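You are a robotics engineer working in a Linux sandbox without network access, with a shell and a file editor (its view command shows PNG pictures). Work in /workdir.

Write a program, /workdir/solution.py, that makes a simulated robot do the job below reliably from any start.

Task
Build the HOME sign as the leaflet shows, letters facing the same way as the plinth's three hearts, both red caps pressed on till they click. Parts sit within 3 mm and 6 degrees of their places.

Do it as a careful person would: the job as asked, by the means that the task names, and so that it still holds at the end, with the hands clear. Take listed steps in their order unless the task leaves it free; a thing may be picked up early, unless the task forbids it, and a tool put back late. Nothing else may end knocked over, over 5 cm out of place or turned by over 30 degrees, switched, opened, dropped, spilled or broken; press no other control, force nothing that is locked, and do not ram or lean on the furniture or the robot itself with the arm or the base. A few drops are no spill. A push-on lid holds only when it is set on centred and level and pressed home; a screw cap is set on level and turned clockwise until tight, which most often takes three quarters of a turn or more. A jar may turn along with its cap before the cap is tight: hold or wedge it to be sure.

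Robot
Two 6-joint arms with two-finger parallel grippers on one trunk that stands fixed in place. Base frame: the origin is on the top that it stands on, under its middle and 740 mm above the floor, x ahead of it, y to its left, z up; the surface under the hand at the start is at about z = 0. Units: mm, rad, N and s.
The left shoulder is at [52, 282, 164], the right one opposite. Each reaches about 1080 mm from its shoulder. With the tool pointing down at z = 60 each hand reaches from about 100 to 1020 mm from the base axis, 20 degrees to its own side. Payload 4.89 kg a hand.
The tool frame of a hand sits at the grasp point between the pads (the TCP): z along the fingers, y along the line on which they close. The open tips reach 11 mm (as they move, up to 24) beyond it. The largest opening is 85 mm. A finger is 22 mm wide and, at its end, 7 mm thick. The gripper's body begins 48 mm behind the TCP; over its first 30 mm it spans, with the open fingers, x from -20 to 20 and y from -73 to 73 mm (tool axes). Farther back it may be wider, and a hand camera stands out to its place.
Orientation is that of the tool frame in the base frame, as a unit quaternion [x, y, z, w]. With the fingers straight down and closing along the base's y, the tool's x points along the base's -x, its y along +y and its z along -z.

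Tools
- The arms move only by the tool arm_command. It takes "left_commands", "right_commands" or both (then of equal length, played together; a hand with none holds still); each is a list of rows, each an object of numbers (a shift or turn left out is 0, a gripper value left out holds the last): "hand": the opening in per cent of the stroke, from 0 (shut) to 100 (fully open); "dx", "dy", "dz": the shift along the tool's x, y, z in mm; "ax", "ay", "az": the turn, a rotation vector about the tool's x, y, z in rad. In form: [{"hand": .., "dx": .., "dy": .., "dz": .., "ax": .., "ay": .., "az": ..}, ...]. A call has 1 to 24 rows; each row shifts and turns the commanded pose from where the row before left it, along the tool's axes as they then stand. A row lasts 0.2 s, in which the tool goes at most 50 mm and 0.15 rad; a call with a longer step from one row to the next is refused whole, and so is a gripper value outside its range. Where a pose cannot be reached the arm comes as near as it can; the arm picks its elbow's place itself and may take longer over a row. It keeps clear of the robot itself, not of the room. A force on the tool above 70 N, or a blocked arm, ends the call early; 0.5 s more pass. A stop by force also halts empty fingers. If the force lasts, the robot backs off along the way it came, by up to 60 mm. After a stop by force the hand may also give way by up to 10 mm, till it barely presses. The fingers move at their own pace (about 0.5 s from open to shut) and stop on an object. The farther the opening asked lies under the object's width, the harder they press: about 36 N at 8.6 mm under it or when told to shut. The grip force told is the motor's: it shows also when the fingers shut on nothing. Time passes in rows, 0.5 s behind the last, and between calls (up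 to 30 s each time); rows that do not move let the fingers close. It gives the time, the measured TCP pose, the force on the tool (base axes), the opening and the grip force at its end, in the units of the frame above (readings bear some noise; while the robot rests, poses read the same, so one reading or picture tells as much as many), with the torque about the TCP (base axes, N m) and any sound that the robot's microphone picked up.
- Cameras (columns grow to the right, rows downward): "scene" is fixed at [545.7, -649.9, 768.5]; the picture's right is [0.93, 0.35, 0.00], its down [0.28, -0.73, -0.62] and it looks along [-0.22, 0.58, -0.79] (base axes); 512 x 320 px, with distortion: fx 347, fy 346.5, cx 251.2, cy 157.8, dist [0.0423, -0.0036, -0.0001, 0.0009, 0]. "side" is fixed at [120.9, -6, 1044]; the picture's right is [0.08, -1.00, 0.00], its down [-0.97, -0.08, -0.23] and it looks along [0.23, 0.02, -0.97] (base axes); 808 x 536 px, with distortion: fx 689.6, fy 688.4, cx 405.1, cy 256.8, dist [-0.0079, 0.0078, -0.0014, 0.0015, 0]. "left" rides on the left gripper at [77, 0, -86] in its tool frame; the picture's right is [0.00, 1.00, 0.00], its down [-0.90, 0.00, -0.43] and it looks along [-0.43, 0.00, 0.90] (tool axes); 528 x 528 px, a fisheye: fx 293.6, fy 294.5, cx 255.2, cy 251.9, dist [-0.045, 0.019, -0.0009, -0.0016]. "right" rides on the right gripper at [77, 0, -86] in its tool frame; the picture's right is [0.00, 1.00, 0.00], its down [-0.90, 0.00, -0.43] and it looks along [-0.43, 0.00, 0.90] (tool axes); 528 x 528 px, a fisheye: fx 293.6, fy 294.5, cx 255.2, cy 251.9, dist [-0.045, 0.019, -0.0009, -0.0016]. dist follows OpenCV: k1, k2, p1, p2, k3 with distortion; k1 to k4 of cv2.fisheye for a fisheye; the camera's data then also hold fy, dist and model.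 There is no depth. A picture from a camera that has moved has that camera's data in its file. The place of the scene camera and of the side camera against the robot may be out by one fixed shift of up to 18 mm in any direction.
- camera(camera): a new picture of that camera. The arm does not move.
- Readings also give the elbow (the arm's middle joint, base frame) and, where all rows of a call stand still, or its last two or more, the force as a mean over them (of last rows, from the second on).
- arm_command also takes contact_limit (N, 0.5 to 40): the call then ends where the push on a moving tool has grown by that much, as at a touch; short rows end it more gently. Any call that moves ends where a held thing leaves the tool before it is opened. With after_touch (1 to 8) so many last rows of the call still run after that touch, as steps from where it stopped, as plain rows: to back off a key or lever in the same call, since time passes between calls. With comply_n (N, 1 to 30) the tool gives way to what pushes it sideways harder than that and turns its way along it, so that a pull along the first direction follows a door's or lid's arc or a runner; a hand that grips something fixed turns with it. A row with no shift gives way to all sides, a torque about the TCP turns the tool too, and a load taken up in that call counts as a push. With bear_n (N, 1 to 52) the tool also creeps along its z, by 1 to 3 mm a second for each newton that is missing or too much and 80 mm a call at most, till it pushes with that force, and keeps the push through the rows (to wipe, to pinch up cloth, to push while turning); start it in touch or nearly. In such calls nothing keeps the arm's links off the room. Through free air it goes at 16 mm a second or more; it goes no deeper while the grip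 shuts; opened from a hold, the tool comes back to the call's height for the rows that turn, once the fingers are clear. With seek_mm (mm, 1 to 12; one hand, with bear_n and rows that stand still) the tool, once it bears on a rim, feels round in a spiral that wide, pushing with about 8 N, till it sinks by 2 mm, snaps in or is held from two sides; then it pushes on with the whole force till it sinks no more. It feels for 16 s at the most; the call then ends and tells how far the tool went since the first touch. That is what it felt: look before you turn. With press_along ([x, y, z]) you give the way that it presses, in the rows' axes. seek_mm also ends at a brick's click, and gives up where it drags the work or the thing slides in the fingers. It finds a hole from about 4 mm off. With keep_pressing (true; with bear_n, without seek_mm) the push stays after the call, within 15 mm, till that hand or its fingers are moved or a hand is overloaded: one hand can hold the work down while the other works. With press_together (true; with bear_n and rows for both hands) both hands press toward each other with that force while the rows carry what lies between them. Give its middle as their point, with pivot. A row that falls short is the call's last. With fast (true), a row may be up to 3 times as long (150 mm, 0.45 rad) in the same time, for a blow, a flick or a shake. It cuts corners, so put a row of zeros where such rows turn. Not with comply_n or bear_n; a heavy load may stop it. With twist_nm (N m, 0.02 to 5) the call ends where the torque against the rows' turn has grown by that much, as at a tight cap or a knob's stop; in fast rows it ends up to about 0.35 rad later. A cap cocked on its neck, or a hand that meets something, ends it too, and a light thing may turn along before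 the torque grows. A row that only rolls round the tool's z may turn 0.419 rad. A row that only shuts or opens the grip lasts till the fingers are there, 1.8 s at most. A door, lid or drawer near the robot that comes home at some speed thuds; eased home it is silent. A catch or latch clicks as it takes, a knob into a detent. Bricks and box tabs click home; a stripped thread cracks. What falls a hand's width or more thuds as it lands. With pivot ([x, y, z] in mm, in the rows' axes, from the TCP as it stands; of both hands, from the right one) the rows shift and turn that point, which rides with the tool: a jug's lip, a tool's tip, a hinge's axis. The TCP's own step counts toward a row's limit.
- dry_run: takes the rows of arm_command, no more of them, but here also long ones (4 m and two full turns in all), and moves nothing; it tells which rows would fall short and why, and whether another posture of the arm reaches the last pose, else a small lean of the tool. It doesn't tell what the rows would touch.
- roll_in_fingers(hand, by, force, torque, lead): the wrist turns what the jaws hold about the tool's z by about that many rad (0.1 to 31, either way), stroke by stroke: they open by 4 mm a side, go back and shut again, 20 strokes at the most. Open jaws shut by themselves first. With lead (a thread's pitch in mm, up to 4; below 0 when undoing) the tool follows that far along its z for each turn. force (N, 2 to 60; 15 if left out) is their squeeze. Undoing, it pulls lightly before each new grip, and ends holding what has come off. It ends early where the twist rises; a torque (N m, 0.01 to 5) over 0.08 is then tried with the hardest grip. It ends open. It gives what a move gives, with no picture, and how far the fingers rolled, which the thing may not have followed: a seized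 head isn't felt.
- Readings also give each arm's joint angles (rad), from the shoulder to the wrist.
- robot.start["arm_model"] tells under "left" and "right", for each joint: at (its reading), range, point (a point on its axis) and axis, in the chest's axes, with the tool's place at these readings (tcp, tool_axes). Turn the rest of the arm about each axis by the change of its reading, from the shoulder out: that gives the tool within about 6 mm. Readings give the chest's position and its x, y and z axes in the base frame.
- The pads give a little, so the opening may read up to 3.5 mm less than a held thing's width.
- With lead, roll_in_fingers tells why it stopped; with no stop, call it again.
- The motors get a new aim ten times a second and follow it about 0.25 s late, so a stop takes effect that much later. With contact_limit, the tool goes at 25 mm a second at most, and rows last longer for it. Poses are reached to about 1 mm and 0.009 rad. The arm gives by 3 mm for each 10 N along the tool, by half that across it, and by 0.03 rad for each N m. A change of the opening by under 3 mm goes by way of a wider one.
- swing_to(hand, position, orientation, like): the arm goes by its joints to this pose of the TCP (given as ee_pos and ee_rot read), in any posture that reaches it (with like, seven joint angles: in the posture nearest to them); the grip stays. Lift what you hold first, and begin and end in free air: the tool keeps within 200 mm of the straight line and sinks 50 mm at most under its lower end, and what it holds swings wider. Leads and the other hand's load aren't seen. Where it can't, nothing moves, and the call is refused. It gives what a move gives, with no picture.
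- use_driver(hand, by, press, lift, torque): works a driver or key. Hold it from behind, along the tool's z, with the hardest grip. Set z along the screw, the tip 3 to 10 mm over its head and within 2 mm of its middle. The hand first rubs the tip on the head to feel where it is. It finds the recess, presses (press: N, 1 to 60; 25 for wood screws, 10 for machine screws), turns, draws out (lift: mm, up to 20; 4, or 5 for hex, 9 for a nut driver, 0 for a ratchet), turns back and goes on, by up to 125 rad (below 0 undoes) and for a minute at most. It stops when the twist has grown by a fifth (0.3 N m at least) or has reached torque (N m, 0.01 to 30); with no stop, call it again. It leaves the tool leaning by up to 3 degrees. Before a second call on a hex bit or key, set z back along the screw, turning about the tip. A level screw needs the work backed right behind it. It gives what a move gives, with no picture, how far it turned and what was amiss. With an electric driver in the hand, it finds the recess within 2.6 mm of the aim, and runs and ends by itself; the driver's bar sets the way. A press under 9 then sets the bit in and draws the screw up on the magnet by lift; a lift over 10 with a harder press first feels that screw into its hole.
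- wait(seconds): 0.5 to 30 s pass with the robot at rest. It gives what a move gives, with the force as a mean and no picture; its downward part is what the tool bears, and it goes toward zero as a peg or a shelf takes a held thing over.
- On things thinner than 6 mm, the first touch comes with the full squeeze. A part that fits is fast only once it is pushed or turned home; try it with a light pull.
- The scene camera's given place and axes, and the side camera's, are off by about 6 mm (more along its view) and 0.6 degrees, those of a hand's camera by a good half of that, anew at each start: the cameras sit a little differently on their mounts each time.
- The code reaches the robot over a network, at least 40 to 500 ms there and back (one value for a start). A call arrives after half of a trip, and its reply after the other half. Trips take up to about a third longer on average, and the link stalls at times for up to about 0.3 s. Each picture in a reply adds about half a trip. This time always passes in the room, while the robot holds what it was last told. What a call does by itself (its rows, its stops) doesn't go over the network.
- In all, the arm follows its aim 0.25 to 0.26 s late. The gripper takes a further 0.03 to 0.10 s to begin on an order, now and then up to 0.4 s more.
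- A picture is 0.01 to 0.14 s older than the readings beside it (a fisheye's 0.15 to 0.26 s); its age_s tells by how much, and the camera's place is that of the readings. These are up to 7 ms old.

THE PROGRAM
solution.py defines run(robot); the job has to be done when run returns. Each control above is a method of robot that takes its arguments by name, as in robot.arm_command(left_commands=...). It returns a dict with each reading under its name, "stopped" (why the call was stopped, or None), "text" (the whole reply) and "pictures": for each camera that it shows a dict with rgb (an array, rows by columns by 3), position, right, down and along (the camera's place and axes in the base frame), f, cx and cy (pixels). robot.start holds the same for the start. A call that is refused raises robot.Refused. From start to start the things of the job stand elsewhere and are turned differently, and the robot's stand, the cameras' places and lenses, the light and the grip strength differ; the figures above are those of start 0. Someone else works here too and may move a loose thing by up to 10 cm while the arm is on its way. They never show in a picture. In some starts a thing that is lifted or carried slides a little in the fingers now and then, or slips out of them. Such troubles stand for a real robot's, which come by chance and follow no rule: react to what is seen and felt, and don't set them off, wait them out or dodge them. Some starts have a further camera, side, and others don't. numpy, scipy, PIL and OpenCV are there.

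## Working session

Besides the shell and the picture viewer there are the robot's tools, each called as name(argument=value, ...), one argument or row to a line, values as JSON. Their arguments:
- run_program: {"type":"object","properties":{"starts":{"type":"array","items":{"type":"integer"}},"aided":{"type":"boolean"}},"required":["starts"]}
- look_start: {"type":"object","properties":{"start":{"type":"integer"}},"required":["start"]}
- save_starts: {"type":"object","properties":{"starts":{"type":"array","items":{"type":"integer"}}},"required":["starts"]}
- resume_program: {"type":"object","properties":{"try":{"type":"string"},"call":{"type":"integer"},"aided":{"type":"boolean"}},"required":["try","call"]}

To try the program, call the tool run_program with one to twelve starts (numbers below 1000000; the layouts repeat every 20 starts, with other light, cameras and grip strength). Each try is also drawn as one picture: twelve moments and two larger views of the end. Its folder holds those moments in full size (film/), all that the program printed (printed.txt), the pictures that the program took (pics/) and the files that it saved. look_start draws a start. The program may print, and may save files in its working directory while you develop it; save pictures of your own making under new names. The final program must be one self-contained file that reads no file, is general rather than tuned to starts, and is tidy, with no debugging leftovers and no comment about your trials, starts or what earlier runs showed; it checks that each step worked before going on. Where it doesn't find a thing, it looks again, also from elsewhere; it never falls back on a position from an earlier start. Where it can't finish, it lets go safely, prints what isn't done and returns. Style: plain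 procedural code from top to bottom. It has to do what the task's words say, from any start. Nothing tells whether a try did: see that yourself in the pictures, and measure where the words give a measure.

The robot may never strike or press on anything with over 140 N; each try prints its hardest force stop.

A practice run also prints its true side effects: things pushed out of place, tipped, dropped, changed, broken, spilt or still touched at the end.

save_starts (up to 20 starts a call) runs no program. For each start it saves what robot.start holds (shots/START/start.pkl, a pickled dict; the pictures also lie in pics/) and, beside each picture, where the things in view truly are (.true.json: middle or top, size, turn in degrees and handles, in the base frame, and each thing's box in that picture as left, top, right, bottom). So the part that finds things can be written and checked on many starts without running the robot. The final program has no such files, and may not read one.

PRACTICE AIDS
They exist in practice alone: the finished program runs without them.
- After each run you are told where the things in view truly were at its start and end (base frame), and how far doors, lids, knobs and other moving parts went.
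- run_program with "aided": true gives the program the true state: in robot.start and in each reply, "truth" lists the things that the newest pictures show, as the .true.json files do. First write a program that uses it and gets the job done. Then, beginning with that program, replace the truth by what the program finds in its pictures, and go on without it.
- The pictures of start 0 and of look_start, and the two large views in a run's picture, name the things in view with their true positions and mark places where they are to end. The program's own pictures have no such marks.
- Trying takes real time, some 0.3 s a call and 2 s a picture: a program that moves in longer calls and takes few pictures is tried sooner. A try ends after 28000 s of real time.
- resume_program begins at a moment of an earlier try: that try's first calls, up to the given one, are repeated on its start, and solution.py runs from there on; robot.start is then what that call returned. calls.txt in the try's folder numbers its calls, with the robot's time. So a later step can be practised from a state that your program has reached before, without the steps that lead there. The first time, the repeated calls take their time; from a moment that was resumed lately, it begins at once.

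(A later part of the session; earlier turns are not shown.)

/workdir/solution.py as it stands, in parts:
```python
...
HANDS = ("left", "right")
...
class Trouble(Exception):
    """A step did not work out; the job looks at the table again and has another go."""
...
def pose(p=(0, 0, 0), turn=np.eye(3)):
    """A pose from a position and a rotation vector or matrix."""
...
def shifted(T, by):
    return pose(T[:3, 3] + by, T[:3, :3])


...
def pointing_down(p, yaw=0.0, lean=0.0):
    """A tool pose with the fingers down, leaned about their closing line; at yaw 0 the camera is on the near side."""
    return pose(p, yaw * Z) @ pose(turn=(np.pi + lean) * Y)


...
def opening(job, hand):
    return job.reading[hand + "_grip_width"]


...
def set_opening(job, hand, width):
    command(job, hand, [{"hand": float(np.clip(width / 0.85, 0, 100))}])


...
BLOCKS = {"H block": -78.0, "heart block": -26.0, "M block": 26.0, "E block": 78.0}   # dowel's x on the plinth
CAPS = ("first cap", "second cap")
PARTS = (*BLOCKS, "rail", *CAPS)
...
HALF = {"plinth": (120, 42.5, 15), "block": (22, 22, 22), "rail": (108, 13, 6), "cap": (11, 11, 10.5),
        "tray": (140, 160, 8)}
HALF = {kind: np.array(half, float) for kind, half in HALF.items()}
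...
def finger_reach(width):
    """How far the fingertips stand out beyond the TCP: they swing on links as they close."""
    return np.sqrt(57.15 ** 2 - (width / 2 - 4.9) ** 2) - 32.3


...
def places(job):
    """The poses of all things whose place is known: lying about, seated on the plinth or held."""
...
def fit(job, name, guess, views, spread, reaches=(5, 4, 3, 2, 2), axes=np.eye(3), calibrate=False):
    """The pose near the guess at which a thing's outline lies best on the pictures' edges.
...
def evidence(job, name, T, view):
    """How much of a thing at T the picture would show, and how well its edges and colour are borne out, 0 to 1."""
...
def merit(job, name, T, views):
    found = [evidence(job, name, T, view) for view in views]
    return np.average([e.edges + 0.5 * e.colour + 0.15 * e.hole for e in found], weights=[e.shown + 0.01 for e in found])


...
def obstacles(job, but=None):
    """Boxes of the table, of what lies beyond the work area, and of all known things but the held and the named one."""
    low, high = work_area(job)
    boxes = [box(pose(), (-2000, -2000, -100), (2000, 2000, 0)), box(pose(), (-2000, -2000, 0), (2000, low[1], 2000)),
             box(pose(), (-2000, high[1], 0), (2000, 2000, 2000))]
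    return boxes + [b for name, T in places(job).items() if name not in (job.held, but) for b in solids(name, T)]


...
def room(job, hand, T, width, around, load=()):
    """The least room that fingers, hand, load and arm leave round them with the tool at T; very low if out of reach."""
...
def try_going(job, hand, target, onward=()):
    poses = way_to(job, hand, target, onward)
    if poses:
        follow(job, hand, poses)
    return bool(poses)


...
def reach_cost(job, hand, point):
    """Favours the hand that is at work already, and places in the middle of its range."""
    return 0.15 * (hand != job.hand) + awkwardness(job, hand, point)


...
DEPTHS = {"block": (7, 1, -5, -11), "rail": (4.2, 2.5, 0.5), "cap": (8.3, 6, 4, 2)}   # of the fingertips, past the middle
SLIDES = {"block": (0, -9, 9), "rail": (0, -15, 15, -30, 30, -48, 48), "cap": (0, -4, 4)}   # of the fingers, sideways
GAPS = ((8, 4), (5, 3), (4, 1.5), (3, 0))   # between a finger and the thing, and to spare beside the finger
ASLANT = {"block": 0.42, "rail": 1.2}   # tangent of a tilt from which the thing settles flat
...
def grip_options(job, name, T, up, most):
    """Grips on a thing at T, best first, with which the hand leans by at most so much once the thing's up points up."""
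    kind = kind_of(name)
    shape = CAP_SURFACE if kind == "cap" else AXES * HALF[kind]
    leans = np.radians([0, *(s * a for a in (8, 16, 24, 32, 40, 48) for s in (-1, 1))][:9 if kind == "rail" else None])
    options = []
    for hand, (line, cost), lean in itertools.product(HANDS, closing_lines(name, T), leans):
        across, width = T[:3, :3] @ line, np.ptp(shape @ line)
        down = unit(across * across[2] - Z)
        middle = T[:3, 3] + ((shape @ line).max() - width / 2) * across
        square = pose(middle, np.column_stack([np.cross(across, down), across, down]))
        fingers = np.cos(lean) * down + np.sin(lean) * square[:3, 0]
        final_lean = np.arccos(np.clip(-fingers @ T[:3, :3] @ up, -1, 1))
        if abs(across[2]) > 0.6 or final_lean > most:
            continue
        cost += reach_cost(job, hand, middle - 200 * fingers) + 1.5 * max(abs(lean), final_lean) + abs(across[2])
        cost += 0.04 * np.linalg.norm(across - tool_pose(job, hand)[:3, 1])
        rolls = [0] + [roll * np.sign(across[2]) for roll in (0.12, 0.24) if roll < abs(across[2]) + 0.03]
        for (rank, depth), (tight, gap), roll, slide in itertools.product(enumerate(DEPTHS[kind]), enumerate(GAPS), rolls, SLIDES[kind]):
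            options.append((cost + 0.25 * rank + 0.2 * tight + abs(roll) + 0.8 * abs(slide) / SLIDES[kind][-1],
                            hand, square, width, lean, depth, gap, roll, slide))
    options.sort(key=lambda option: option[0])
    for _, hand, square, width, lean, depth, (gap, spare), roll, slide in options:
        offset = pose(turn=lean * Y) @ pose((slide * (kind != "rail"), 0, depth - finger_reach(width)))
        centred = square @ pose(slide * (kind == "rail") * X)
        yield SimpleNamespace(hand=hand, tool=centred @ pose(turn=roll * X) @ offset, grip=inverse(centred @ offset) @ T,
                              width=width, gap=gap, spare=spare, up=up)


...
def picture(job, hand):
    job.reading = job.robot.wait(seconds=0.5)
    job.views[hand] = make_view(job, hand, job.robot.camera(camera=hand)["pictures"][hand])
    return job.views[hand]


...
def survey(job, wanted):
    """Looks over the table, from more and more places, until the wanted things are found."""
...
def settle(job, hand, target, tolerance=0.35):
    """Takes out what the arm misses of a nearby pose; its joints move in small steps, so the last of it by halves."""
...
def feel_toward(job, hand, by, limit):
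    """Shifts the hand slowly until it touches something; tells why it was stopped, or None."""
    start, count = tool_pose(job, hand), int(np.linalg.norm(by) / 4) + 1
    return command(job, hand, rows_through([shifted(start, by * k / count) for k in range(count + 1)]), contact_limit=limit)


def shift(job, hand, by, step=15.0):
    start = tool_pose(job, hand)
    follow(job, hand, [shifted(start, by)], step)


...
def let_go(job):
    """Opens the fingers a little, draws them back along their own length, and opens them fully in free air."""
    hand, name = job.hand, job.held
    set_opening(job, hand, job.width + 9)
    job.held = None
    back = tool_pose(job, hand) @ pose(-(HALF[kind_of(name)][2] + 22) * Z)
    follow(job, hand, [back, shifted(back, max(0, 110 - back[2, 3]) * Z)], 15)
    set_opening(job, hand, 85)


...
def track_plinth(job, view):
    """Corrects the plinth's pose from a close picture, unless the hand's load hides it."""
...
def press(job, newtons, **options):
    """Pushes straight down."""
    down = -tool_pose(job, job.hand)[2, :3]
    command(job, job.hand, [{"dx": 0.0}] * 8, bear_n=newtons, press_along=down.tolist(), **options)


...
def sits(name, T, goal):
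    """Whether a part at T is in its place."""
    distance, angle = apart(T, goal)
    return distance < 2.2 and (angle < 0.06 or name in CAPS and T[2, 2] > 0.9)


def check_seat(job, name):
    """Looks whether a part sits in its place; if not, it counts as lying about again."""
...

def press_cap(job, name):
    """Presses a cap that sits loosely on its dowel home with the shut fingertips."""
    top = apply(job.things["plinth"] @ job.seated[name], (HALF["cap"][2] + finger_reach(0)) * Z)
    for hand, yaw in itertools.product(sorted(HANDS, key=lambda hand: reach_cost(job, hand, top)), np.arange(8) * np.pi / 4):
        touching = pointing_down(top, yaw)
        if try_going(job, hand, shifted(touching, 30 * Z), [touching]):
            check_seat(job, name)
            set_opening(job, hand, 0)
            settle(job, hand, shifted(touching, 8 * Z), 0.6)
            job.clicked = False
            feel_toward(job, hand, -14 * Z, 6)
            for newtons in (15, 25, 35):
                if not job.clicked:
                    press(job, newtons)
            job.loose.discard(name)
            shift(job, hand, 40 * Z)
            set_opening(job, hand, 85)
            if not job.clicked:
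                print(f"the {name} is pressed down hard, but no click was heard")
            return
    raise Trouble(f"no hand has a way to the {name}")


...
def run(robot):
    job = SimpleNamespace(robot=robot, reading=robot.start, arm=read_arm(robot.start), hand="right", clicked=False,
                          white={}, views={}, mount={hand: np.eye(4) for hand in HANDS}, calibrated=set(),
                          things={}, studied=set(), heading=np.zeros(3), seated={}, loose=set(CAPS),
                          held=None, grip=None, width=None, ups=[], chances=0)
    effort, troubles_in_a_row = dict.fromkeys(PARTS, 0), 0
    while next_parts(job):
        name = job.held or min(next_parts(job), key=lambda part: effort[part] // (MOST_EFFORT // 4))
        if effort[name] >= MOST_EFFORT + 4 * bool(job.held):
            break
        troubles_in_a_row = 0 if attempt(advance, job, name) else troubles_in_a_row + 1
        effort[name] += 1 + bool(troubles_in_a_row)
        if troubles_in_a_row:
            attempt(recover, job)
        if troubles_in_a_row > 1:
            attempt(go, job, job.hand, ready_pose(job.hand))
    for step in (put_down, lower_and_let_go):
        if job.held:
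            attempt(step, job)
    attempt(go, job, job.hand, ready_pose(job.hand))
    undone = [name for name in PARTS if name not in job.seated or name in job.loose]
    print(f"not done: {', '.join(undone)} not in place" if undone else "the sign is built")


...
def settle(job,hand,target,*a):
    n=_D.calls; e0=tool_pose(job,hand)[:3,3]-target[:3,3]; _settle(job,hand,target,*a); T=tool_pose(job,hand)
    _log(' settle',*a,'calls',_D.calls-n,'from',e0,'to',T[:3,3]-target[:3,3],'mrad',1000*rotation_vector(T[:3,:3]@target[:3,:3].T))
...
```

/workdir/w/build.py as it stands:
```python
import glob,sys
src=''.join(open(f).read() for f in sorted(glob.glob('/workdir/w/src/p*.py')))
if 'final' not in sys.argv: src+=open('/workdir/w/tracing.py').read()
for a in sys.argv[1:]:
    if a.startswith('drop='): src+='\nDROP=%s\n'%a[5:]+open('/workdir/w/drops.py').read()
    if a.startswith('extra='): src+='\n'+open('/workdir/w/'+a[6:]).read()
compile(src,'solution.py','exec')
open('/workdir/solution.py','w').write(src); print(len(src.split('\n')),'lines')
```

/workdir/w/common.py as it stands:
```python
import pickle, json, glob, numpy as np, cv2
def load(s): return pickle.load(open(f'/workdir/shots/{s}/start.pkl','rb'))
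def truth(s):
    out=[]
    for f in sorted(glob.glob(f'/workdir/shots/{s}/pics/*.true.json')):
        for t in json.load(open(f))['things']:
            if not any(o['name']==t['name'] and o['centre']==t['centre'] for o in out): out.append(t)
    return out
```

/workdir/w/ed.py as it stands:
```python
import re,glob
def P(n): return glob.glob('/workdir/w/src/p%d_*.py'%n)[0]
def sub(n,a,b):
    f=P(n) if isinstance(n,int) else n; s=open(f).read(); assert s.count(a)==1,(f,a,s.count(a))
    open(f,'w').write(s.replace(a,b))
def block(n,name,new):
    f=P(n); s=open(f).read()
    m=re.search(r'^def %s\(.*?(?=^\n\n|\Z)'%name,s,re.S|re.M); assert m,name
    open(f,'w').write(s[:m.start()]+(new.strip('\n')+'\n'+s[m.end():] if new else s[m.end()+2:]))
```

```bash
cd /workdir; ls runs | tail -30; grep -h "cmd" runs/017_start10*/log.txt | grep -o " w [0-9.]* " | awk '{print $2}' | awk '$1>38 && $1<47' | sort -n | uniq -c; sed -n 1,140p runs/017_start100/log.txt | cut -c1-220
```

```text
014_start57
014_start58
014_start59
015_start54
016_start60
016_start63
016_start66
016_start72
016_start74
016_start78
017_start100
017_start101
017_start102
017_start103
017_start104
017_start105
017_start106
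017_start107
017_start108
017_start109
017_start110
017_start111
018_start123
018_start124
018_start132
018_start134
018_start135
018_start137
018_start138
018_start139
      4 38.1
      4 38.2
      4 41.7
      2 41.9
      2 42.0
      4 42.2
      2 42.4
      2 42.5
      2 43.6
     10 43.7
      3 43.8
     20 43.9
     23 44.0
     11 44.1
      7 44.2
      1 44.3
      3 44.4
      1 44.5
> first_look   @0
   picture 0 left T(344.4 150.5 300.0|y180.0 t0.0)
   picture 1 right T(345.8 -149.3 300.5|y180.0 t0.0)
    stock: first tray new T(353.0 241.8 8.0|y90.5 t0.0) 
    stock: plinth new T(308.3 -44.5 21.1|y90.0 t0.5) err [-6.65 -1.54  2.07] yaw 180.0 (true tilt 0)
    stock: plinth from T(308.3 -44.5 21.1|y90.0 t0.5) T(316.5 -42.5 19.4|y90.1 t1.2) err [1.47 0.47 0.43] yaw -179.9 (true tilt 0)
    stock: second tray new T(341.7 -387.8 8.0|y80.2 t0.0) 
> calibrate  right  @7
   picture 2 right T(288.9 -106.2 136.4|y-112.7 t0.1)
   picture 3 right T(402.5 -89.5 134.1|y40.4 t0.3)
    stock: plinth from T(315.8 -40.5 16.9|y90.0 t0.2) T(310.7 -45.7 16.8|y90.1 t0.3) err [-4.26 -2.72 -2.19] yaw -179.9 (true tilt 0)
   picture 4 right T(211.9 -58.5 134.2|y117.1 t0.1)
   picture 5 right T(314.7 22.3 134.6|y90.4 t0.1)
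   picture 6 right T(339.8 -143.4 135.0|y-5.2 t0.0)
    stock: plinth from T(313.8 -47.2 17.0|y90.1 t0.1) T(309.7 -42.1 16.3|y89.9 t0.2) err [-5.26  0.92 -2.68] yaw 179.9 (true tilt 0)
   picture 7 right T(335.7 53.8 133.7|y4.7 t0.4)
 mount [ 1.39 -2.7  -3.07] [-1.95 -3.79  4.65] [0.86, 0.91, 0.94, 0.93, 0.71, 0.8]
 picture 8 right T(344.9 -150.5 298.9|y-179.8 t0.6)
  stock: E block new T(435.6 159.4 24.4|y53.0 t0.0) err [ 0.61  1.44 -2.64] yaw 90.0 (true tilt 0)
  stock: H block new T(346.7 221.5 23.3|y88.1 t0.2) err [ 0.72  2.5  -3.71] yaw 179.1 (true tilt 0)
  stock: M block new T(475.8 29.3 23.3|y43.0 t0.2) err [-1.18 -1.73  1.31] yaw -0.0 (true tilt 0)
  stock: first cap new T(425.3 -70.8 12.4|y11.4 t0.0) err [-1.75 -1.79  2.36] yaw 41.4 (true tilt 0)
  stock: first tray from T(353.0 241.8 8.0|y90.5 t0.0) T(360.0 245.4 8.0|y90.5 t0.0) 
  stock: heart block new T(355.1 322.4 24.6|y76.5 t0.1) err [ 0.05  0.42 -2.43] yaw 0.5 (true tilt 0)
  stock: rail new T(379.1 -348.3 16.5|y36.9 t0.0) err [ 0.08 -2.29 -2.51] yaw -0.1 (true tilt 0)
  stock: second cap new T(231.1 -96.3 12.3|y11.0 t0.1) err [ 0.09 -1.33  2.32] yaw -51.0 (true tilt 0)
 picture 9 right T(369.8 -400.7 280.9|y179.8 t0.3)
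> calibrate  left  @42
  > park  right  @42
   picture 10 left T(287.1 -106.6 136.3|y-112.4 t0.1)
   picture 11 left T(399.8 -96.1 138.4|y40.0 t0.0)
    stock: plinth from T(313.2 -46.1 19.8|y90.1 t0.5) T(317.0 -39.8 20.4|y89.9 t0.8) err [1.99 3.23 1.4 ] yaw 179.9 (true tilt 0)
   picture 12 left T(218.3 -52.4 137.9|y117.1 t0.2)
   picture 13 left T(310.5 30.3 137.9|y90.5 t0.4)
   picture 14 left T(227.9 8.9 136.7|y-139.9 t0.2)
    stock: plinth from T(313.5 -39.2 19.6|y89.9 t0.5) T(311.7 -46.7 20.0|y90.0 t0.8) err [-3.26 -3.71  0.96] yaw 180.0 (true tilt 0)
   picture 15 left T(410.2 -34.0 137.7|y-62.9 t0.4)
 mount [0.76 0.77 3.19] [-11.58  -0.13   1.97] [0.84, 0.88, 0.96, 0.92, 0.93, 0.86]
 picture 16 left T(344.9 150.4 299.1|y-179.9 t0.4)
 picture 17 left T(369.7 400.3 279.8|y-179.9 t0.0)
> study  plinth [view10,view11,view12,view13,view14,view15]  @79
   faces [T(314.2 -43.2 19.0|y-90.2 t0.0),78.64]
 studied plinth T(314.2 -43.2 19.0|y-90.2 t0.0) err [-0.8  -0.22  0.  ] yaw -0.2 (true tilt 0) [0.84, 0.88, 0.96, 0.92, 0.93, 0.86]
> fetch  H block  @79
  > study  H block  @79
     picture 18 left T(306.8 217.0 81.2|y-179.9 t0.0)
     picture 19 left T(362.0 181.7 84.2|y-67.7 t0.1)
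     faces [T(345.9 218.5 27.1|y-91.0 t0.1),61.99]
   studied H block T(345.9 218.5 27.1|y-91.0 t0.1) err [-0.05 -0.5   0.13] yaw 0.0 (true tilt 0) [0.98, 0.88]
     cmd left 1 {} stop:  pos [362.  181.7  84.1] F [-0.5 -0.1  0. ] w 60.3 t 140.8
  > pick  H block plan(left T(345.9 218.5 42.4|y-91.0 t0.1) w44 gap8 grip[ 0.    0.   15.23]) {'chances': 4} @91
     picture 20 left T(345.8 218.9 92.1|y-90.9 t0.4)
     settle 0.7 calls 2 from [ 0.15  0.17 14.  ] to [0.35 0.07 0.1 ] mrad [-2.95  3.42 -4.74]
       cmd left 10 {'contact_limit': 6} stop:  pos [345.9 218.6  42.2] F [0.  0.3 0.2] w 60.3 t 150.4
     settle 0.4 calls 1 from [ 0.18 -0.18  0.1 ] to [ 0.18 -0.18  0.2 ] mrad [-2.95  3.42 -4.74]
       cmd left 1 {} stop:  pos [345.9 218.6  42.5] F [-0.2  0.2  0.5] w 43.8 t 152.9
       cmd left 9 {} stop: stopped in row 9 (left hand): the held thing left the tool pos [344.3 218.2 168.2] F [-0.9 -0.1  0.6] w 0.0 t 155.3
    !! TROUBLE the left hand did not arrive: stopped in row 9 (left hand): the held thing left the tool; the commanded pose is now the measured one
> recover   @99
     cmd left 1 {} stop:  pos [344.3 218.4 189.8] F [ 0.2 -0.7 -0.6] w 85.2 t 160.4
   picture 21 left T(344.3 218.4 189.8|y-91.0 t0.1)
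    stock: H block new T(348.2 217.3 24.9|y-1.6 t0.1) err [ 0.16  0.33 -2.06] yaw 89.4 (true tilt 0)
> fetch  H block  @104
  > study  H block  @104
     picture 22 left T(347.7 177.8 82.2|y-90.1 t0.0)
     picture 23 left T(312.6 232.8 84.7|y157.7 t0.3)
     faces [T(348.1 217.1 26.9|y-91.5 t0.3),48.98]
   studied H block T(348.1 217.1 26.9|y-91.5 t0.3) err [ 0.15  0.06 -0.1 ] yaw -0.5 (true tilt 0) [1.0, 0.87]
     cmd left 1 {} stop:  pos [312.6 232.8  84.6] F [ 0.8 -0.5 -0.5] w 60.4 t 174.8
  > pick  H block plan(left T(348.1 217.1 42.1|y178.5 t0.2) w44 gap8 grip[ 0.    0.   15.23]) {'chances': 4} @116
     picture 24 left T(348.3 216.8 92.2|y178.3 t0.3)
     settle 0.7 calls 1 from [ 0.12 -0.35 14.23] to [-0.18 -0.25  0.63] mrad [-1.23  2.5   4.08]
       cmd left 10 {'contact_limit': 6} stop:  pos [347.9 217.1  40.9] F [0.4 0.  0.3] w 60.4 t 183.3
     settle 0.4 calls 3 from [-0.3   0.05 -1.07] to [ 0.3   0.15 -0.17] mrad [ 2.69 -3.56 -1.91]
       cmd left 1 {} stop:  pos [348.  216.9  42. ] F [-0.8  0.2  0.7] w 43.7 t 188.0
> insert  T(314.5 34.8 56.0|y-90.2 t0.0)  @126
  > line_up  T(-78.0 0.0 37.0|y0.0 t0.0)  @126
     picture 25 left T(314.9 34.3 170.7|y180.0 t0.3)
     grip [-0.47 -0.01 15.06] tilt(y) 0.5 {'shown': 0.81, 'edges': 0.87, 'colour': 0.81, 'hole': 0.0} plinth T(314.2 -43.2 19.0|y-90.2 t0.0) {'shown': 0.86, 'edges': 0.82, 'colour': 0.9, 'hole': 0.0}
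     settle calls 4 from [ 0.68 -0.1  30.65] to [0.28 0.4  0.15] mrad [-0.12  2.76  5.1 ]
     picture 26 left T(314.5 34.8 140.2|y-180.0 t0.7)
     grip [-0.58  0.1  15.13] tilt(y) 0.6 {'shown': 0.81, 'edges': 0.86, 'colour': 0.79, 'hole': 0.0} plinth T(314.2 -43.6 19.0|y-90.2 t0.0) {'shown': 0.8, 'edges': 0.85, 'colour': 0.87, 'hole': 0.0}
     settle calls 0 from [0.18 0.24 0.09] to [0.18 0.24 0.09] mrad [-1.18  2.24  5.61]
   height over 69.08
     cmd left 19 {'contact_limit': 8} stop: stopped in row 19 (left hand): TOUCH pos [313.8  34.4  71.1] F [-0.1  0.3  0.4] w 43.7 t 206.0
   height over -0.02
   height over -0.02
  > let_go   @137
       cmd left 1 {} stop:  pos [313.8  34.4  71. ] F [ 0.9  0.2 -0.3] w 53.6 t 207.0
       cmd left 1 {} stop:  pos [313.6  34.3 115.5] F [-0.5  0.3 -0.1] w 85.5 t 209.8
  > check_seat  H block  @140
     picture 27 left T(313.6 34.3 115.5|y-180.0 t0.7)
> fetch  heart block  @142
  > study  heart block  @142
     picture 28 left T(316.6 322.0 83.1|y179.8 t0.2)
     picture 29 left T(370.6 358.4 86.6|y67.4 t0.1)
     faces [T(355.2 321.7 27.2|y75.5 t0.3),0.00]
     picture 30 left T(383.3 294.2 84.1|y-45.2 t0.2)
     faces [T(355.1 321.7 27.2|y75.6 t0.1),36.25]
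   studied heart block T(355.1 321.7 27.2|y75.6 t0.1) err [ 0.1  -0.34  0.19] yaw -0.4 (true tilt 0) [0.77, 0.91, 0.89]
     cmd left 1 {} stop:  pos [383.3 294.2  84.1] F [-0.2 -0.5 -0.2] w 60.5 t 236.1
  > pick  heart block plan(left T(355.1 321.7 42.4|y-104.4 t0.1) w44 gap8 grip[ 0.    0.   15.23]) {'chances': 4} @159
     picture 31 left T(355.6 322.2 92.9|y-104.4 t0.5)
     settle 0.7 calls 1 from [ 0.37  0.7  14.56] to [-0.23  0.2  -0.64] mrad [ 0.04 -1.14 -0.37]
       cmd left 9 {'contact_limit': 6} stop:  pos [354.7 321.5  43. ] F [ 0.9  0.4 -0.2] w 60.5 t 245.3
     settle 0.4 calls 4 from [-0.5  -0.1   0.66] to [ 0.3   0.5  -0.34] mrad [-1.18  0.44 -0.36]
       cmd left 1 {} stop:  pos [354.8 321.2  42.1] F [-1.2  0.1 -0.8] w 43.9 t 250.8
> insert  T(314.2 -17.3 56.0|y-90.2 t0.0)  @170
  > line_up  T(-26.0 0.0 37.0|y0.0 t0.0)  @170
     picture 32 left T(313.4 -16.8 170.6|y89.8 t0.2)
     grip [-1.05 -0.37 14.9 ] tilt(y) -0.2 {'shown': 0.79, 'edges': 0.93, 'colour': 0.32, 'hole': 0.0} plinth T(314.1 -43.3 19.0|y-90.2 t0.0) {'shown': 0.41, 'edges': 0.9, 'colour': 1.0, 'hole': 0.0}
     settle calls 3 from [-0.93 -0.56 65.74] to [-0.43  0.14 -0.06] mrad [-0.42 -1.01 -1.52]
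     picture 33 left T(313.9 -16.1 104.8|y89.8 t0.3)
     grip [-0.9  -0.43 14.41] tilt(y) 0.7 {'shown': 0.79, 'edges': 0.95, 'colour': 0.18, 'hole': 0.0} plinth T(313.9 -43.3 19.0|y-90.0 t0.0) {'shown': 0.47, 'edges': 0.92, 'colour': 0.97, 'hole': 0.0}
     settle calls 3 from [-0.52  0.33  0.42] to [ 0.18 -0.07  0.12] mrad [ 6.42 -0.37 -2.04]
   height over 34.12
     cmd left 10 {'contact_limit': 8} stop: stopped in row 10 (left hand): TOUCH pos [313.9 -16.6  71.6] F [-1.1 -0.6  0.8] w 43.9 t 272.3
   height over 1.22
   height over 1.22
  > let_go   @183
       cmd left 1 {} stop:  pos [313.9 -16.5  71.5] F [-0.5  0.5  0.1] w 53.0 t 273.3
       cmd left 1 {} stop:  pos [314.1 -17.9 115.7] F [ 0.1 -0.2 -0.1] w 85.1 t 276.1
  > check_seat  heart block  @186
     picture 34 left T(314.1 -17.9 115.7|y89.8 t0.9)
> fetch  M block  @188
  > study  M block  @188
     picture 35 left T(476.6 70.4 80.0|y90.4 t0.3)
     picture 36 left T(439.6 15.5 79.9|y-157.7 t0.3)
     faces [T(476.7 30.5 22.0|y42.8 t0.3),4.00]
     picture 37 left T(504.8 3.1 79.3|y-45.0 t0.1)
     faces [T(476.7 30.7 22.3|y42.8 t0.5),29.35]
   studied M block T(476.7 30.7 22.3|y42.8 t0.5) err [-0.34 -0.29  0.29] yaw -0.2 (true tilt 0) [0.95, 0.84, 0.95]
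     cmd left 1 {} stop:  pos [504.7   3.1  79.3] F [ 1.1  0.1 -0.7] w 59.9 t 299.4
  > pick  M block plan(left T(476.6 30.8 37.5|y42.8 t0.4) w44 gap8 grip[ 0.   -0.   15.23]) {'chances': 4} @205
     picture 38 left T(476.6 29.9 87.6|y43.1 t0.4)
     settle 0.7 calls 1 from [ 0.02 -1.24 14.2 ] to [-0.38  0.56 -0.5 ] mrad [ 3.72 -1.58 -6.27]
       cmd left 9 {'contact_limit': 6} stop:  pos [477.6  31.   37.8] F [ 0.1  0.3 -0.1] w 59.9 t 315.7
     settle 0.4 calls 1 from [0.89 0.07 0.4 ] to [ 0.19 -0.23  0.5 ] mrad [-0.34  3.3   0.02]
       cmd left 1 {} stop:  pos [476.8  30.7  38. ] F [-0.4 -1.1  0.4] w 44.2 t 318.3
> insert  T(314.1 -69.3 56.0|y-90.1 t0.0)  @213
```

```bash
cd /workdir; cat w/t25.py; cat w/t5.py; cat w/dev.py; nproc; free -g
```

```text
from dev import *
import os
for run in sorted(glob.glob('/workdir/runs/%s_start*'%sys.argv[1])):
    run=os.path.basename(run); L=open(f'/workdir/runs/{run}/log.txt').read().split('\n'); last={}; i=-1; out=[]
    for f in sorted(glob.glob(f'/workdir/runs/{run}/shots*.pkl')):
      for s in pickle.load(open(f,'rb')):
        i+=1; tr={NAMES.get(t['name']):t for t in s['truth']}
        for n in s['seated']:
            if n in BLOCKS and n in tr and 'plinth' in tr:
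                d=(tr[n]['yaw']-tr['plinth']['yaw']+90)%180-90
                if abs(d-last.get(n,0))>=2:
                    k=[j for j,l in enumerate(L) if re.match(r' *picture %d '%i,l)][0]
                    out.append('   %s %+.0f at pic %d after: %s'%(n,d,i,[l.strip()[:40] for l in L[:k] if 'DROP' in l or 'TROUBLE' in l or '> insert' in l][-1])); last[n]=d
    print(run,*out,sep='\n')
from dev import *
import sol
from common import truth
kind=sys.argv[1]; seed=int(sys.argv[2]); against='against' in sys.argv
only=[int(a) for a in sys.argv[3:] if a.isdigit()]
def set_tool(job,h,T,w=85):
    job.reading.update({h+'_ee_pos':T[:3,3],h+'_ee_rot':Rotation.from_matrix(T[:3,:3]).as_quat(),h+'_grip_width':w})
sol.rehearse=lambda *a:'ok'
def follow(job,h,poses,step=0): set_tool(job,h,poses[-1],opening(job,h))
sol.follow=follow
sol.set_opening=lambda job,h,w: job.reading.update({h+'_grip_width':w})
sol.study=lambda job,n,*a: job.studied.add(n)
def pick(job,name,plan,chances):
    job.ups=[plan.up,turns_to_make(name,job.things[name])[-1]]
    set_tool(job,plan.hand,shifted(plan.tool,130*Z),plan.width); job.held,job.grip,job.width,job.chances=name,plan.grip,plan.width,chances; del job.things[name]
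    job.log.append('%s%s%.0f'%('SEAT ' if chances else '',plan.hand[0],np.degrees(np.arccos(-plan.tool[2,2]))))
sol.pick=pick
def low(name,R): return -(CAP_SURFACE@R[2,:3]).min() if 'cap' in name else np.abs(R[2,:3])@HALF[kind_of(name)]
def free(job,name,T):
    B=solids(name,T) if 'cap' not in name else [(pose(T[:3,3]),np.array([10.5,10.5,low(name,T)]))]
    return gaps(B,obstacles(job)+ROBOT_BODY).min()>0
bad=0;n=0
for s in only or range(20):
    rng=np.random.default_rng(seed*100+s)
    job=fake_job(); job.reading={}; job.hand='right'; job.log=[]; job.loose=set()
    set_tool(job,'right',ready_pose('right')); set_tool(job,'left',parking_pose(job.arm,'left'))
    job.things=true_things(truth(s))
    name={'block':list(BLOCKS)[rng.integers(4)],'cap':CAPS[0],'rail':'rail'}[kind]
    for m in PARTS[:PARTS.index(name)]: job.things.pop(m,None); job.seated[m]=seats(m)[0]
    if name not in job.things or 'plinth' not in job.things or 'leaflet' not in job.things: continue
    home=job.things.pop(name)[:3,3]
    turns={'block':[0*X,0*X,X*np.pi/2,-X*np.pi/2,Y*np.pi/2,-Y*np.pi/2,X*np.pi],'cap':[X*np.radians(a) for a in (0,90,90,103,129,154,180)],'rail':[0*X,X*np.pi/2]}[kind]; turn=turns[rng.integers(len(turns))]
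    while True:
        R=pose(turn=rng.uniform(0,6.3)*Z)@pose(turn=turn); f=rng.uniform(0,1)**(1 if against else 2)
        p=(1-f)*home+f*job.things['plinth'][:3,3]+rng.normal(size=3)*50
        ok=False
        for fl in (0,5):
            p[2]=fl+low(name,R)+0.01; T=pose(p,R[:3,:3])
            if free(job,name,T): ok=True; break
        if ok and against:
            d=circle(rng.uniform(0,6.3,1))[0]; ok=False
            for k in range(100):
                if not free(job,name,shifted(T,d)): ok=True; break
                T=shifted(T,d)
        if ok: break
    job.things[name]=T; t=time.time(); res="?"
    near=min(((gaps(solids(name,T),solids(m,P)[m in TRAYS:]).min(),m) for m,P in places(job).items() if m!=name))
    try:
        for k in range(6):
            fetch(job,name)
            if job.chances: res='ok'; break
            for up in job.ups:
                spots=good_spots(job,job.hand,name,places(job)[name],up)
                spot=first_reachable(job,job.hand,usable_spots(job,job.hand,name,job.grip,job.width,spots),job.grip)
                if spot is not None: break
                job.log[-1]+='(fallback)'
            else: raise Trouble('no spot')
            job.log[-1]+='>%.0f'%(np.degrees(np.arccos(-(spot@inverse(job.grip))[2,2])))
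            up=spot[2,:3]; ax=AXES[np.argmax(AXES@up)] if kind!='rail' or abs(up[2])<0.5 else np.sign(up[2])*Z
            if kind=='cap': ax=Z if up[2]>0.7 else unit(up*(1,1,0)) if up[2]>-0.1 else up
            R=Rotation.align_vectors([Z],[spot[:3,:3]@ax])[0].as_matrix()@spot[:3,:3]
            fl=spot[2,3]-np.abs(up)@HALF[kind]
            P=pose((*spot[:2,3],fl+low(name,R)),R)
            if kind=='cap': P=P@pose(turn=-np.arctan2(P[2,0],P[2,1])*Z)
            job.things[name]=P; job.held=None; set_tool(job,job.hand,ready_pose(job.hand))
    except Trouble as e: res=str(e)
    n+=1; bad+=res!='ok'
    if res!='ok' or 'v' in sys.argv or len(job.log)>3: print(s,name,T[:3,3].round(),np.degrees(turn).round(),'near %.0f %s:'%near,res,' '.join(job.log),'%.0fs'%(time.time()-t),flush=True)
print(kind,seed,'bad',bad,'of',n)
import sys, pickle, glob, time, re
import numpy as np, cv2
np.set_printoptions(suppress=True,linewidth=200,precision=2)
src=''.join(open(f).read() for f in sorted(glob.glob('/workdir/w/src/p*.py')))
open('/workdir/w/sol.py','w').write(src)
from sol import *
from common import load, truth
CORNERS=np.array(list(itertools.product((-1,1),repeat=3)),float)
def fake_job():
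    j=SimpleNamespace(white={},mount={h:np.eye(4) for h in HANDS},things={},seated={},held=None,studied=set(),calibrated=set(HANDS),hand=None,missed=[],heading=np.zeros(3),arm=read_arm(load(0)))
    return j
def view_of(job,s):
    T=s['T'] if 'T' in s else pose(*s['pose']); h=s['h']; w=s['w'] if 'w' in s else s['st'][h+'_grip_width']
    job.reading={h+'_ee_pos':T[:3,3],h+'_ee_rot':Rotation.from_matrix(T[:3,:3]).as_quat(),h+'_grip_width':w}
    return make_view(job,h,s['pic'])
NAMES={'sign plinth':'plinth','black letter block':'H block','white letter block':'heart block','blue letter block':'M block','purple letter block':'E block','sign rail':'rail','letter tray':'first tray','rail tray':'second tray','sign leaflet':'leaflet'}
def true_things(tr):
    out={}
    for t in tr:
        n=NAMES.get(t['name'])
        if t['name']=='red dowel cap':
            if any(np.allclose(out[c][:2,3],t['centre'][:2]) for c in CAPS if c in out): continue
            n=CAPS[CAPS[0] in out]
        if n is None: continue
        T=pose(t['centre'],np.radians(t['yaw'])*Z)
        if n=='plinth': T[2,3]=19
        if n=='leaflet': T=pose((*t['centre'][:2],0),(np.radians(t['yaw'])+np.pi/2)*Z)@pose((-96.5,0,0))
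        out[n]=T
    return out
def draw(job,v,things,k=2,im=None):
    im=cv2.resize(np.clip(v.rgb[...,::-1],0,255).astype(np.uint8),None,fx=k,fy=k,interpolation=cv2.INTER_CUBIC)
    cam=camera_pose(job,v)
    def dots(P,col):
        for u in project(v.lens,cam,P):
            if abs(u).max()<2000: cv2.circle(im,(int((u[0]*k+(k-1)/2)*16),int((u[1]*k+(k-1)/2)*16)),14,col,-1,cv2.LINE_AA,4)
    for n,T in things.items():
        if n=='boxes':
            for B,h in T:
                for a,b in itertools.combinations(CORNERS,2):
                    if (a!=b).sum()==1: dots(apply(B,h*(a+np.linspace(0,1,25)[:,None]*(b-a))),(255,255,0))
            continue
        if n=='leaflet':
            dots(apply(T,np.linspace(-210,210,60)[:,None]*Y),(0,255,255))
            for s in(-210,210): dots(apply(T@pose(turn=-LEAFLET_SLOPE*Y),np.linspace(0,LEAFLET_LENGTH,40)[:,None]*X+s*Y),(0,255,255))
            continue
        P=apply(T,outline(kind_of(n),apply(inverse(T),cam[:3,3]))[0]); ok=visible(job,v,P,n)
        dots(P[ok],(0,255,0)); dots(P[~ok],(255,0,255))
    return im
def sheet(ims,cols,f='a.png'):
    h=max(i.shape[0] for i in ims); w=max(i.shape[1] for i in ims)
    ims=[np.pad(i,((0,h-i.shape[0]),(0,w-i.shape[1]),(0,0))) for i in ims]
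    ims+=[ims[0]*0]*(-len(ims)%cols)
    cv2.imwrite('/workdir/w/'+f,np.vstack([np.hstack(ims[i:i+cols]) for i in range(0,len(ims),cols)]))
def replay(run):
    S=[s for f in sorted(glob.glob(f'/workdir/runs/{run}/shots*.pkl')) for s in pickle.load(open(f,'rb'))]; job=fake_job(); job.views={}
    def at(i):
        s=S[i]; job.white=dict(s['white']); job.mount=dict(s['mount']); job.things=dict(s['things']); job.seated=dict(s['seated']); job.held=s['held']; job.grip=s['grip']; job.hand=s['h']; job.calibrated={h for h in HANDS if abs(job.mount[h]-np.eye(4)).max()>0}
        v=view_of(job,s); job.views[s['h']]=v; return v
    return S,job,at
2
               total        used        free      shared  buff/cache   available
Mem:               3           0           2           0           1           3
Swap:              0           0           0
```

```bash
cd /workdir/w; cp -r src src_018
cat > e.py <<'EOF'
from ed import *
import glob
for f in glob.glob('/workdir/w/src/p*.py'):
    s=open(f).read(); open(f,'w').write(s.replace('job.loose','job.doubtful').replace('loose=set(CAPS)','doubtful=set(CAPS)'))
block(6,'press_cap','''
def hover(job, name, tools):
    """Brings a hand over one of these tool poses, given in a seated part's frame; returns that one."""
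    T = places(job)[name]
    for hand, tool in itertools.product(sorted(HANDS, key=lambda hand: reach_cost(job, hand, T[:3, 3])), tools):
        if room(job, hand, T @ tool, 68, obstacles(job, name)) > 1:
            if try_going(job, hand, T @ shifted(tool, 65 * Z), [T @ tool]):
                return tool
    raise Trouble(f"no hand has a way to the {name}")


def press_cap(job, name):
    """Presses a cap that sits loosely on its dowel home with the shut fingertips."""
    top = (HALF["cap"][2] + finger_reach(0)) * Z
    tool = hover(job, name, [pointing_down(top, yaw) for yaw in np.arange(8) * np.pi / 4])
    check_seat(job, name)
    set_opening(job, job.hand, 0)
    settle(job, job.hand, places(job)[name] @ shifted(tool, 8 * Z), 0.6)
    job.clicked = False
    feel_toward(job, job.hand, -14 * Z, 6)
    for newtons in (15, 25, 35):
        if not job.clicked:
            press(job, newtons)
    job.doubtful.discard(name)
    shift(job, job.hand, 40 * Z)
    set_opening(job, job.hand, 85)
    if not job.clicked:
        print(f"the {name} is pressed down hard, but no click was heard")


def square_up(job, name):
    """Looks at a seated block again and, unless it is seen to be square, squeezes it square from front and back."""
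    job.doubtful.discard(name)
    survey(job, PARTS)
    width = 2 * HALF["block"][1]
    ways = itertools.product((0, 0.3, -0.3, 0.55, -0.55), (0, np.pi))
    tool = hover(job, name, [pointing_down(4 * Z, yaw, lean) @ pose(-finger_reach(width) * Z) for lean, yaw in ways])
    view = picture(job, job.hand)
    goal = track_plinth(job, view) @ job.seated[name]
    spread = (0.5, 0.5, 0.5, 0.005, 0.005, 0.1)
    options = [fit(job, name, goal @ pose(turn=yaw * Z), [view], spread) for yaw in (0, 0.15, -0.15, 0.35, -0.35)]
    T = max(options, key=lambda T: merit(job, name, T, [view]))
    if evidence(job, name, T, view).edges > 0.55 and sits(name, T, goal):
        return
    set_opening(job, job.hand, 68)
    settle(job, job.hand, goal @ shifted(tool, 30 * Z), 0.5)
    if feel_toward(job, job.hand, -30 * Z, 6):
        raise Trouble(f"the fingers met something on their way to the {name}")
    settle(job, job.hand, goal @ tool, 0.4)
    set_opening(job, job.hand, 0)
    if opening(job, job.hand) > width + 1.3:
        job.doubtful.add(name)
    set_opening(job, job.hand, 68)
    shift(job, job.hand, 65 * Z)
    set_opening(job, job.hand, 85)
''')
sub(6,'''        job.doubtful.discard(name)
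    let_go(job)
''','''        job.doubtful.discard(name)
    if len(job.seated) == len(PARTS):   # the finished sign is looked over once more
        job.doubtful.update(BLOCKS)
    let_go(job)
''')
sub(7,'''        press_cap(job, name)
''','''        (press_cap if name in CAPS else square_up)(job, name)
''')
sub(7,'''        job.held = None
    if not job.held and tool''','''        job.held = None
        job.doubtful.update(set(BLOCKS) & set(job.seated))   # what falls may knock them askew
    if not job.held and tool''')
sub(5,'''SLIDES = {"block": (0, -9, 9), "rail": (0, -15, 15, -30, 30, -48, 48), "cap": (0, -4, 4)}   # of the fingers, sideways
''','''SLIDES = {"block": (0, -9, 9), "rail": (0, -15, 15, -30, 30, -48, 48, -70, 70, -92, 92), "cap": (0, -4, 4)}   # sideways
SLIDE_COST = {"block": 0.09, "rail": 0.017, "cap": 0.2}   # for each mm
''')
sub(5,'0.8 * abs(slide) / SLIDES[kind][-1]','SLIDE_COST[kind] * abs(slide)')
EOF
python3 e.py; sed -i 's/job.loose=set()/job.doubtful=set()/' t5.py
python3 build.py final; awk 'length>120{print FILENAME": "FNR": "length}' src/*.py | wc -l; awk 'length>120' src/*.py; python3 -m pyflakes ../solution.py 2>&1 | head
```

```text
1667 lines
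30
    boxes = [box(upper, (-60, -200, -40), (60, -75, arm.upper + 60)), box(fore, (-55, -75, -60), (55, 55, arm.fore + 45)),
            facing = [(unit(eye - normal * half) @ normal, 2 * np.abs(other) @ half) for normal, other in ((m, n), (n, m))]
    """The edges of a thing as seen from the eye, in the thing's frame: points, directions, and which are its contour."""
            "white": np.minimum(1, white * ramp(np.abs(red), 0.09, 0.06) + 0.6 * ramp(red, 0.45, 0.75))}   # with its heart
            change = np.linalg.solve((slopes.T * weights) @ slopes + np.diag(prior), (slopes.T * weights) @ offsets - prior * off)
    return np.average([e.edges + 0.5 * e.colour + 0.15 * e.hole for e in found], weights=[e.shown + 0.01 for e in found])
             "cap": [a * axis for a in (1.6, 2.3) for axis in circle(np.arange(8) * np.pi / 4)] + [np.pi * X]}.get(kind, [])
    return drawn - (name in BLOCKS) * (np.abs(points[:, 2]) > half[2] - 0.5) * ramp(np.hypot(points[:, 0], points[:, 1]), 6, 3.5)
        steps = [[sign * half[i]] if i == axis else np.arange(4 - min(half[i], 44), min(half[i], 44) - 3, 2) for i in range(3)]
        costs += [4 * (facing - 0.15) * len(points) * np.var(shade - 0.5 * marking(name, points @ turn)) for turn in turns]
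    return (inner[:, 0] / (inner[:, 1] + 0.05) - outer[:, 0] / (outer[:, 1] + 0.05)) * np.minimum(inner[:, 1], outer[:, 1]) ** 0.3
    cells = np.unique(np.round(onto_plane(view.lens, camera, pixels[seeds & free], height + HALF[kind][2] / 2)[:, :2] / step), axis=0)
    spots = random.permutation([(*(cell * step), height, yaw) for cell in random.permutation(cells)[:1000] for yaw in yaws])[:6000]
        spots = np.vstack([best, np.repeat(best, 25, axis=0) + scale * random.normal(size=(25 * len(best), 4)) * (step, step, 0, 0.07)])
        lines = cv2.blur(contrast(job, views, grid, 2 * X), (int(LEAFLET_WIDTH / 10), 1), borderType=cv2.BORDER_CONSTANT)
    return found.shown > 0.5 and found.edges > (0.5 if name in TRAYS else 0.62) and found.colour > LEAST_COLOUR[kind_of(name)]
    """Whether the picture bears out a known thing's place, corrected if need be; forgets a thing that is clearly gone."""
    for margin, height, straight in itertools.product((7, 2), CARRY_HEIGHT + np.array([0, 50, 120, 200]), (True, False)):
    for hand, azimuth, twist, lean, far in itertools.product(hands, np.arange(16) * np.pi / 8, (0, -0.7, 0.7, -1.1, 1.1),
        tool[:3, 3] = T[:3, 3] + far * distance * (np.sin(slant) * side + np.cos(slant) * Z) - apply(tool, CAMERA_MOUNT[:3, 3])
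DEPTHS = {"block": (7, 1, -5, -11), "rail": (4.2, 2.5, 0.5), "cap": (8.3, 6, 4, 2)}   # of the fingertips, past the middle
        return [np.cos(a) * Z + np.sin(a) * side for a in CAP_TILTS if a < np.arccos(up[2]) - 0.15 for side in sides] + [up]
    return all(room(job, hand, T, w, around) > 1 for T, w in ((tool, wide), (tool, width), (tool @ pose(-45 * Z), wide)))
        offset = pose(turn=style.lean * Y) @ pose((style.slide * (kind != "rail"), 0, depth - finger_reach(style.width)))
    cells = [np.array([x, y, floor]) for x in range(200, 600, 40) for y in range(-560, 561, 40) for floor in (0, TRAY_FLOOR)]
    cells = [cell for cell in cells if awkwardness(job, hand, cell) < 0.3 and np.linalg.norm((cell - T[:3, 3])[:2]) > 30]
            if min(evidence(job, name, T, view).edges for view in views) < (0.8 if name in CAPS and attempt < 5 else 0.55):
    return command(job, hand, rows_through([shifted(start, by * k / count) for k in range(count + 1)]), contact_limit=limit)
    if min(room(job, hand, tool, width, obstacles(job, name)) for width in (plan.width, plan.width + 2 * plan.gap)) < -0.5:
        plan = approach(job, name, up, MOST_LEAN, lambda p: usable_spots(job, p.hand, name, p.grip, p.width, spots(p.hand)))
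python3.13: No module named pyflakes
```

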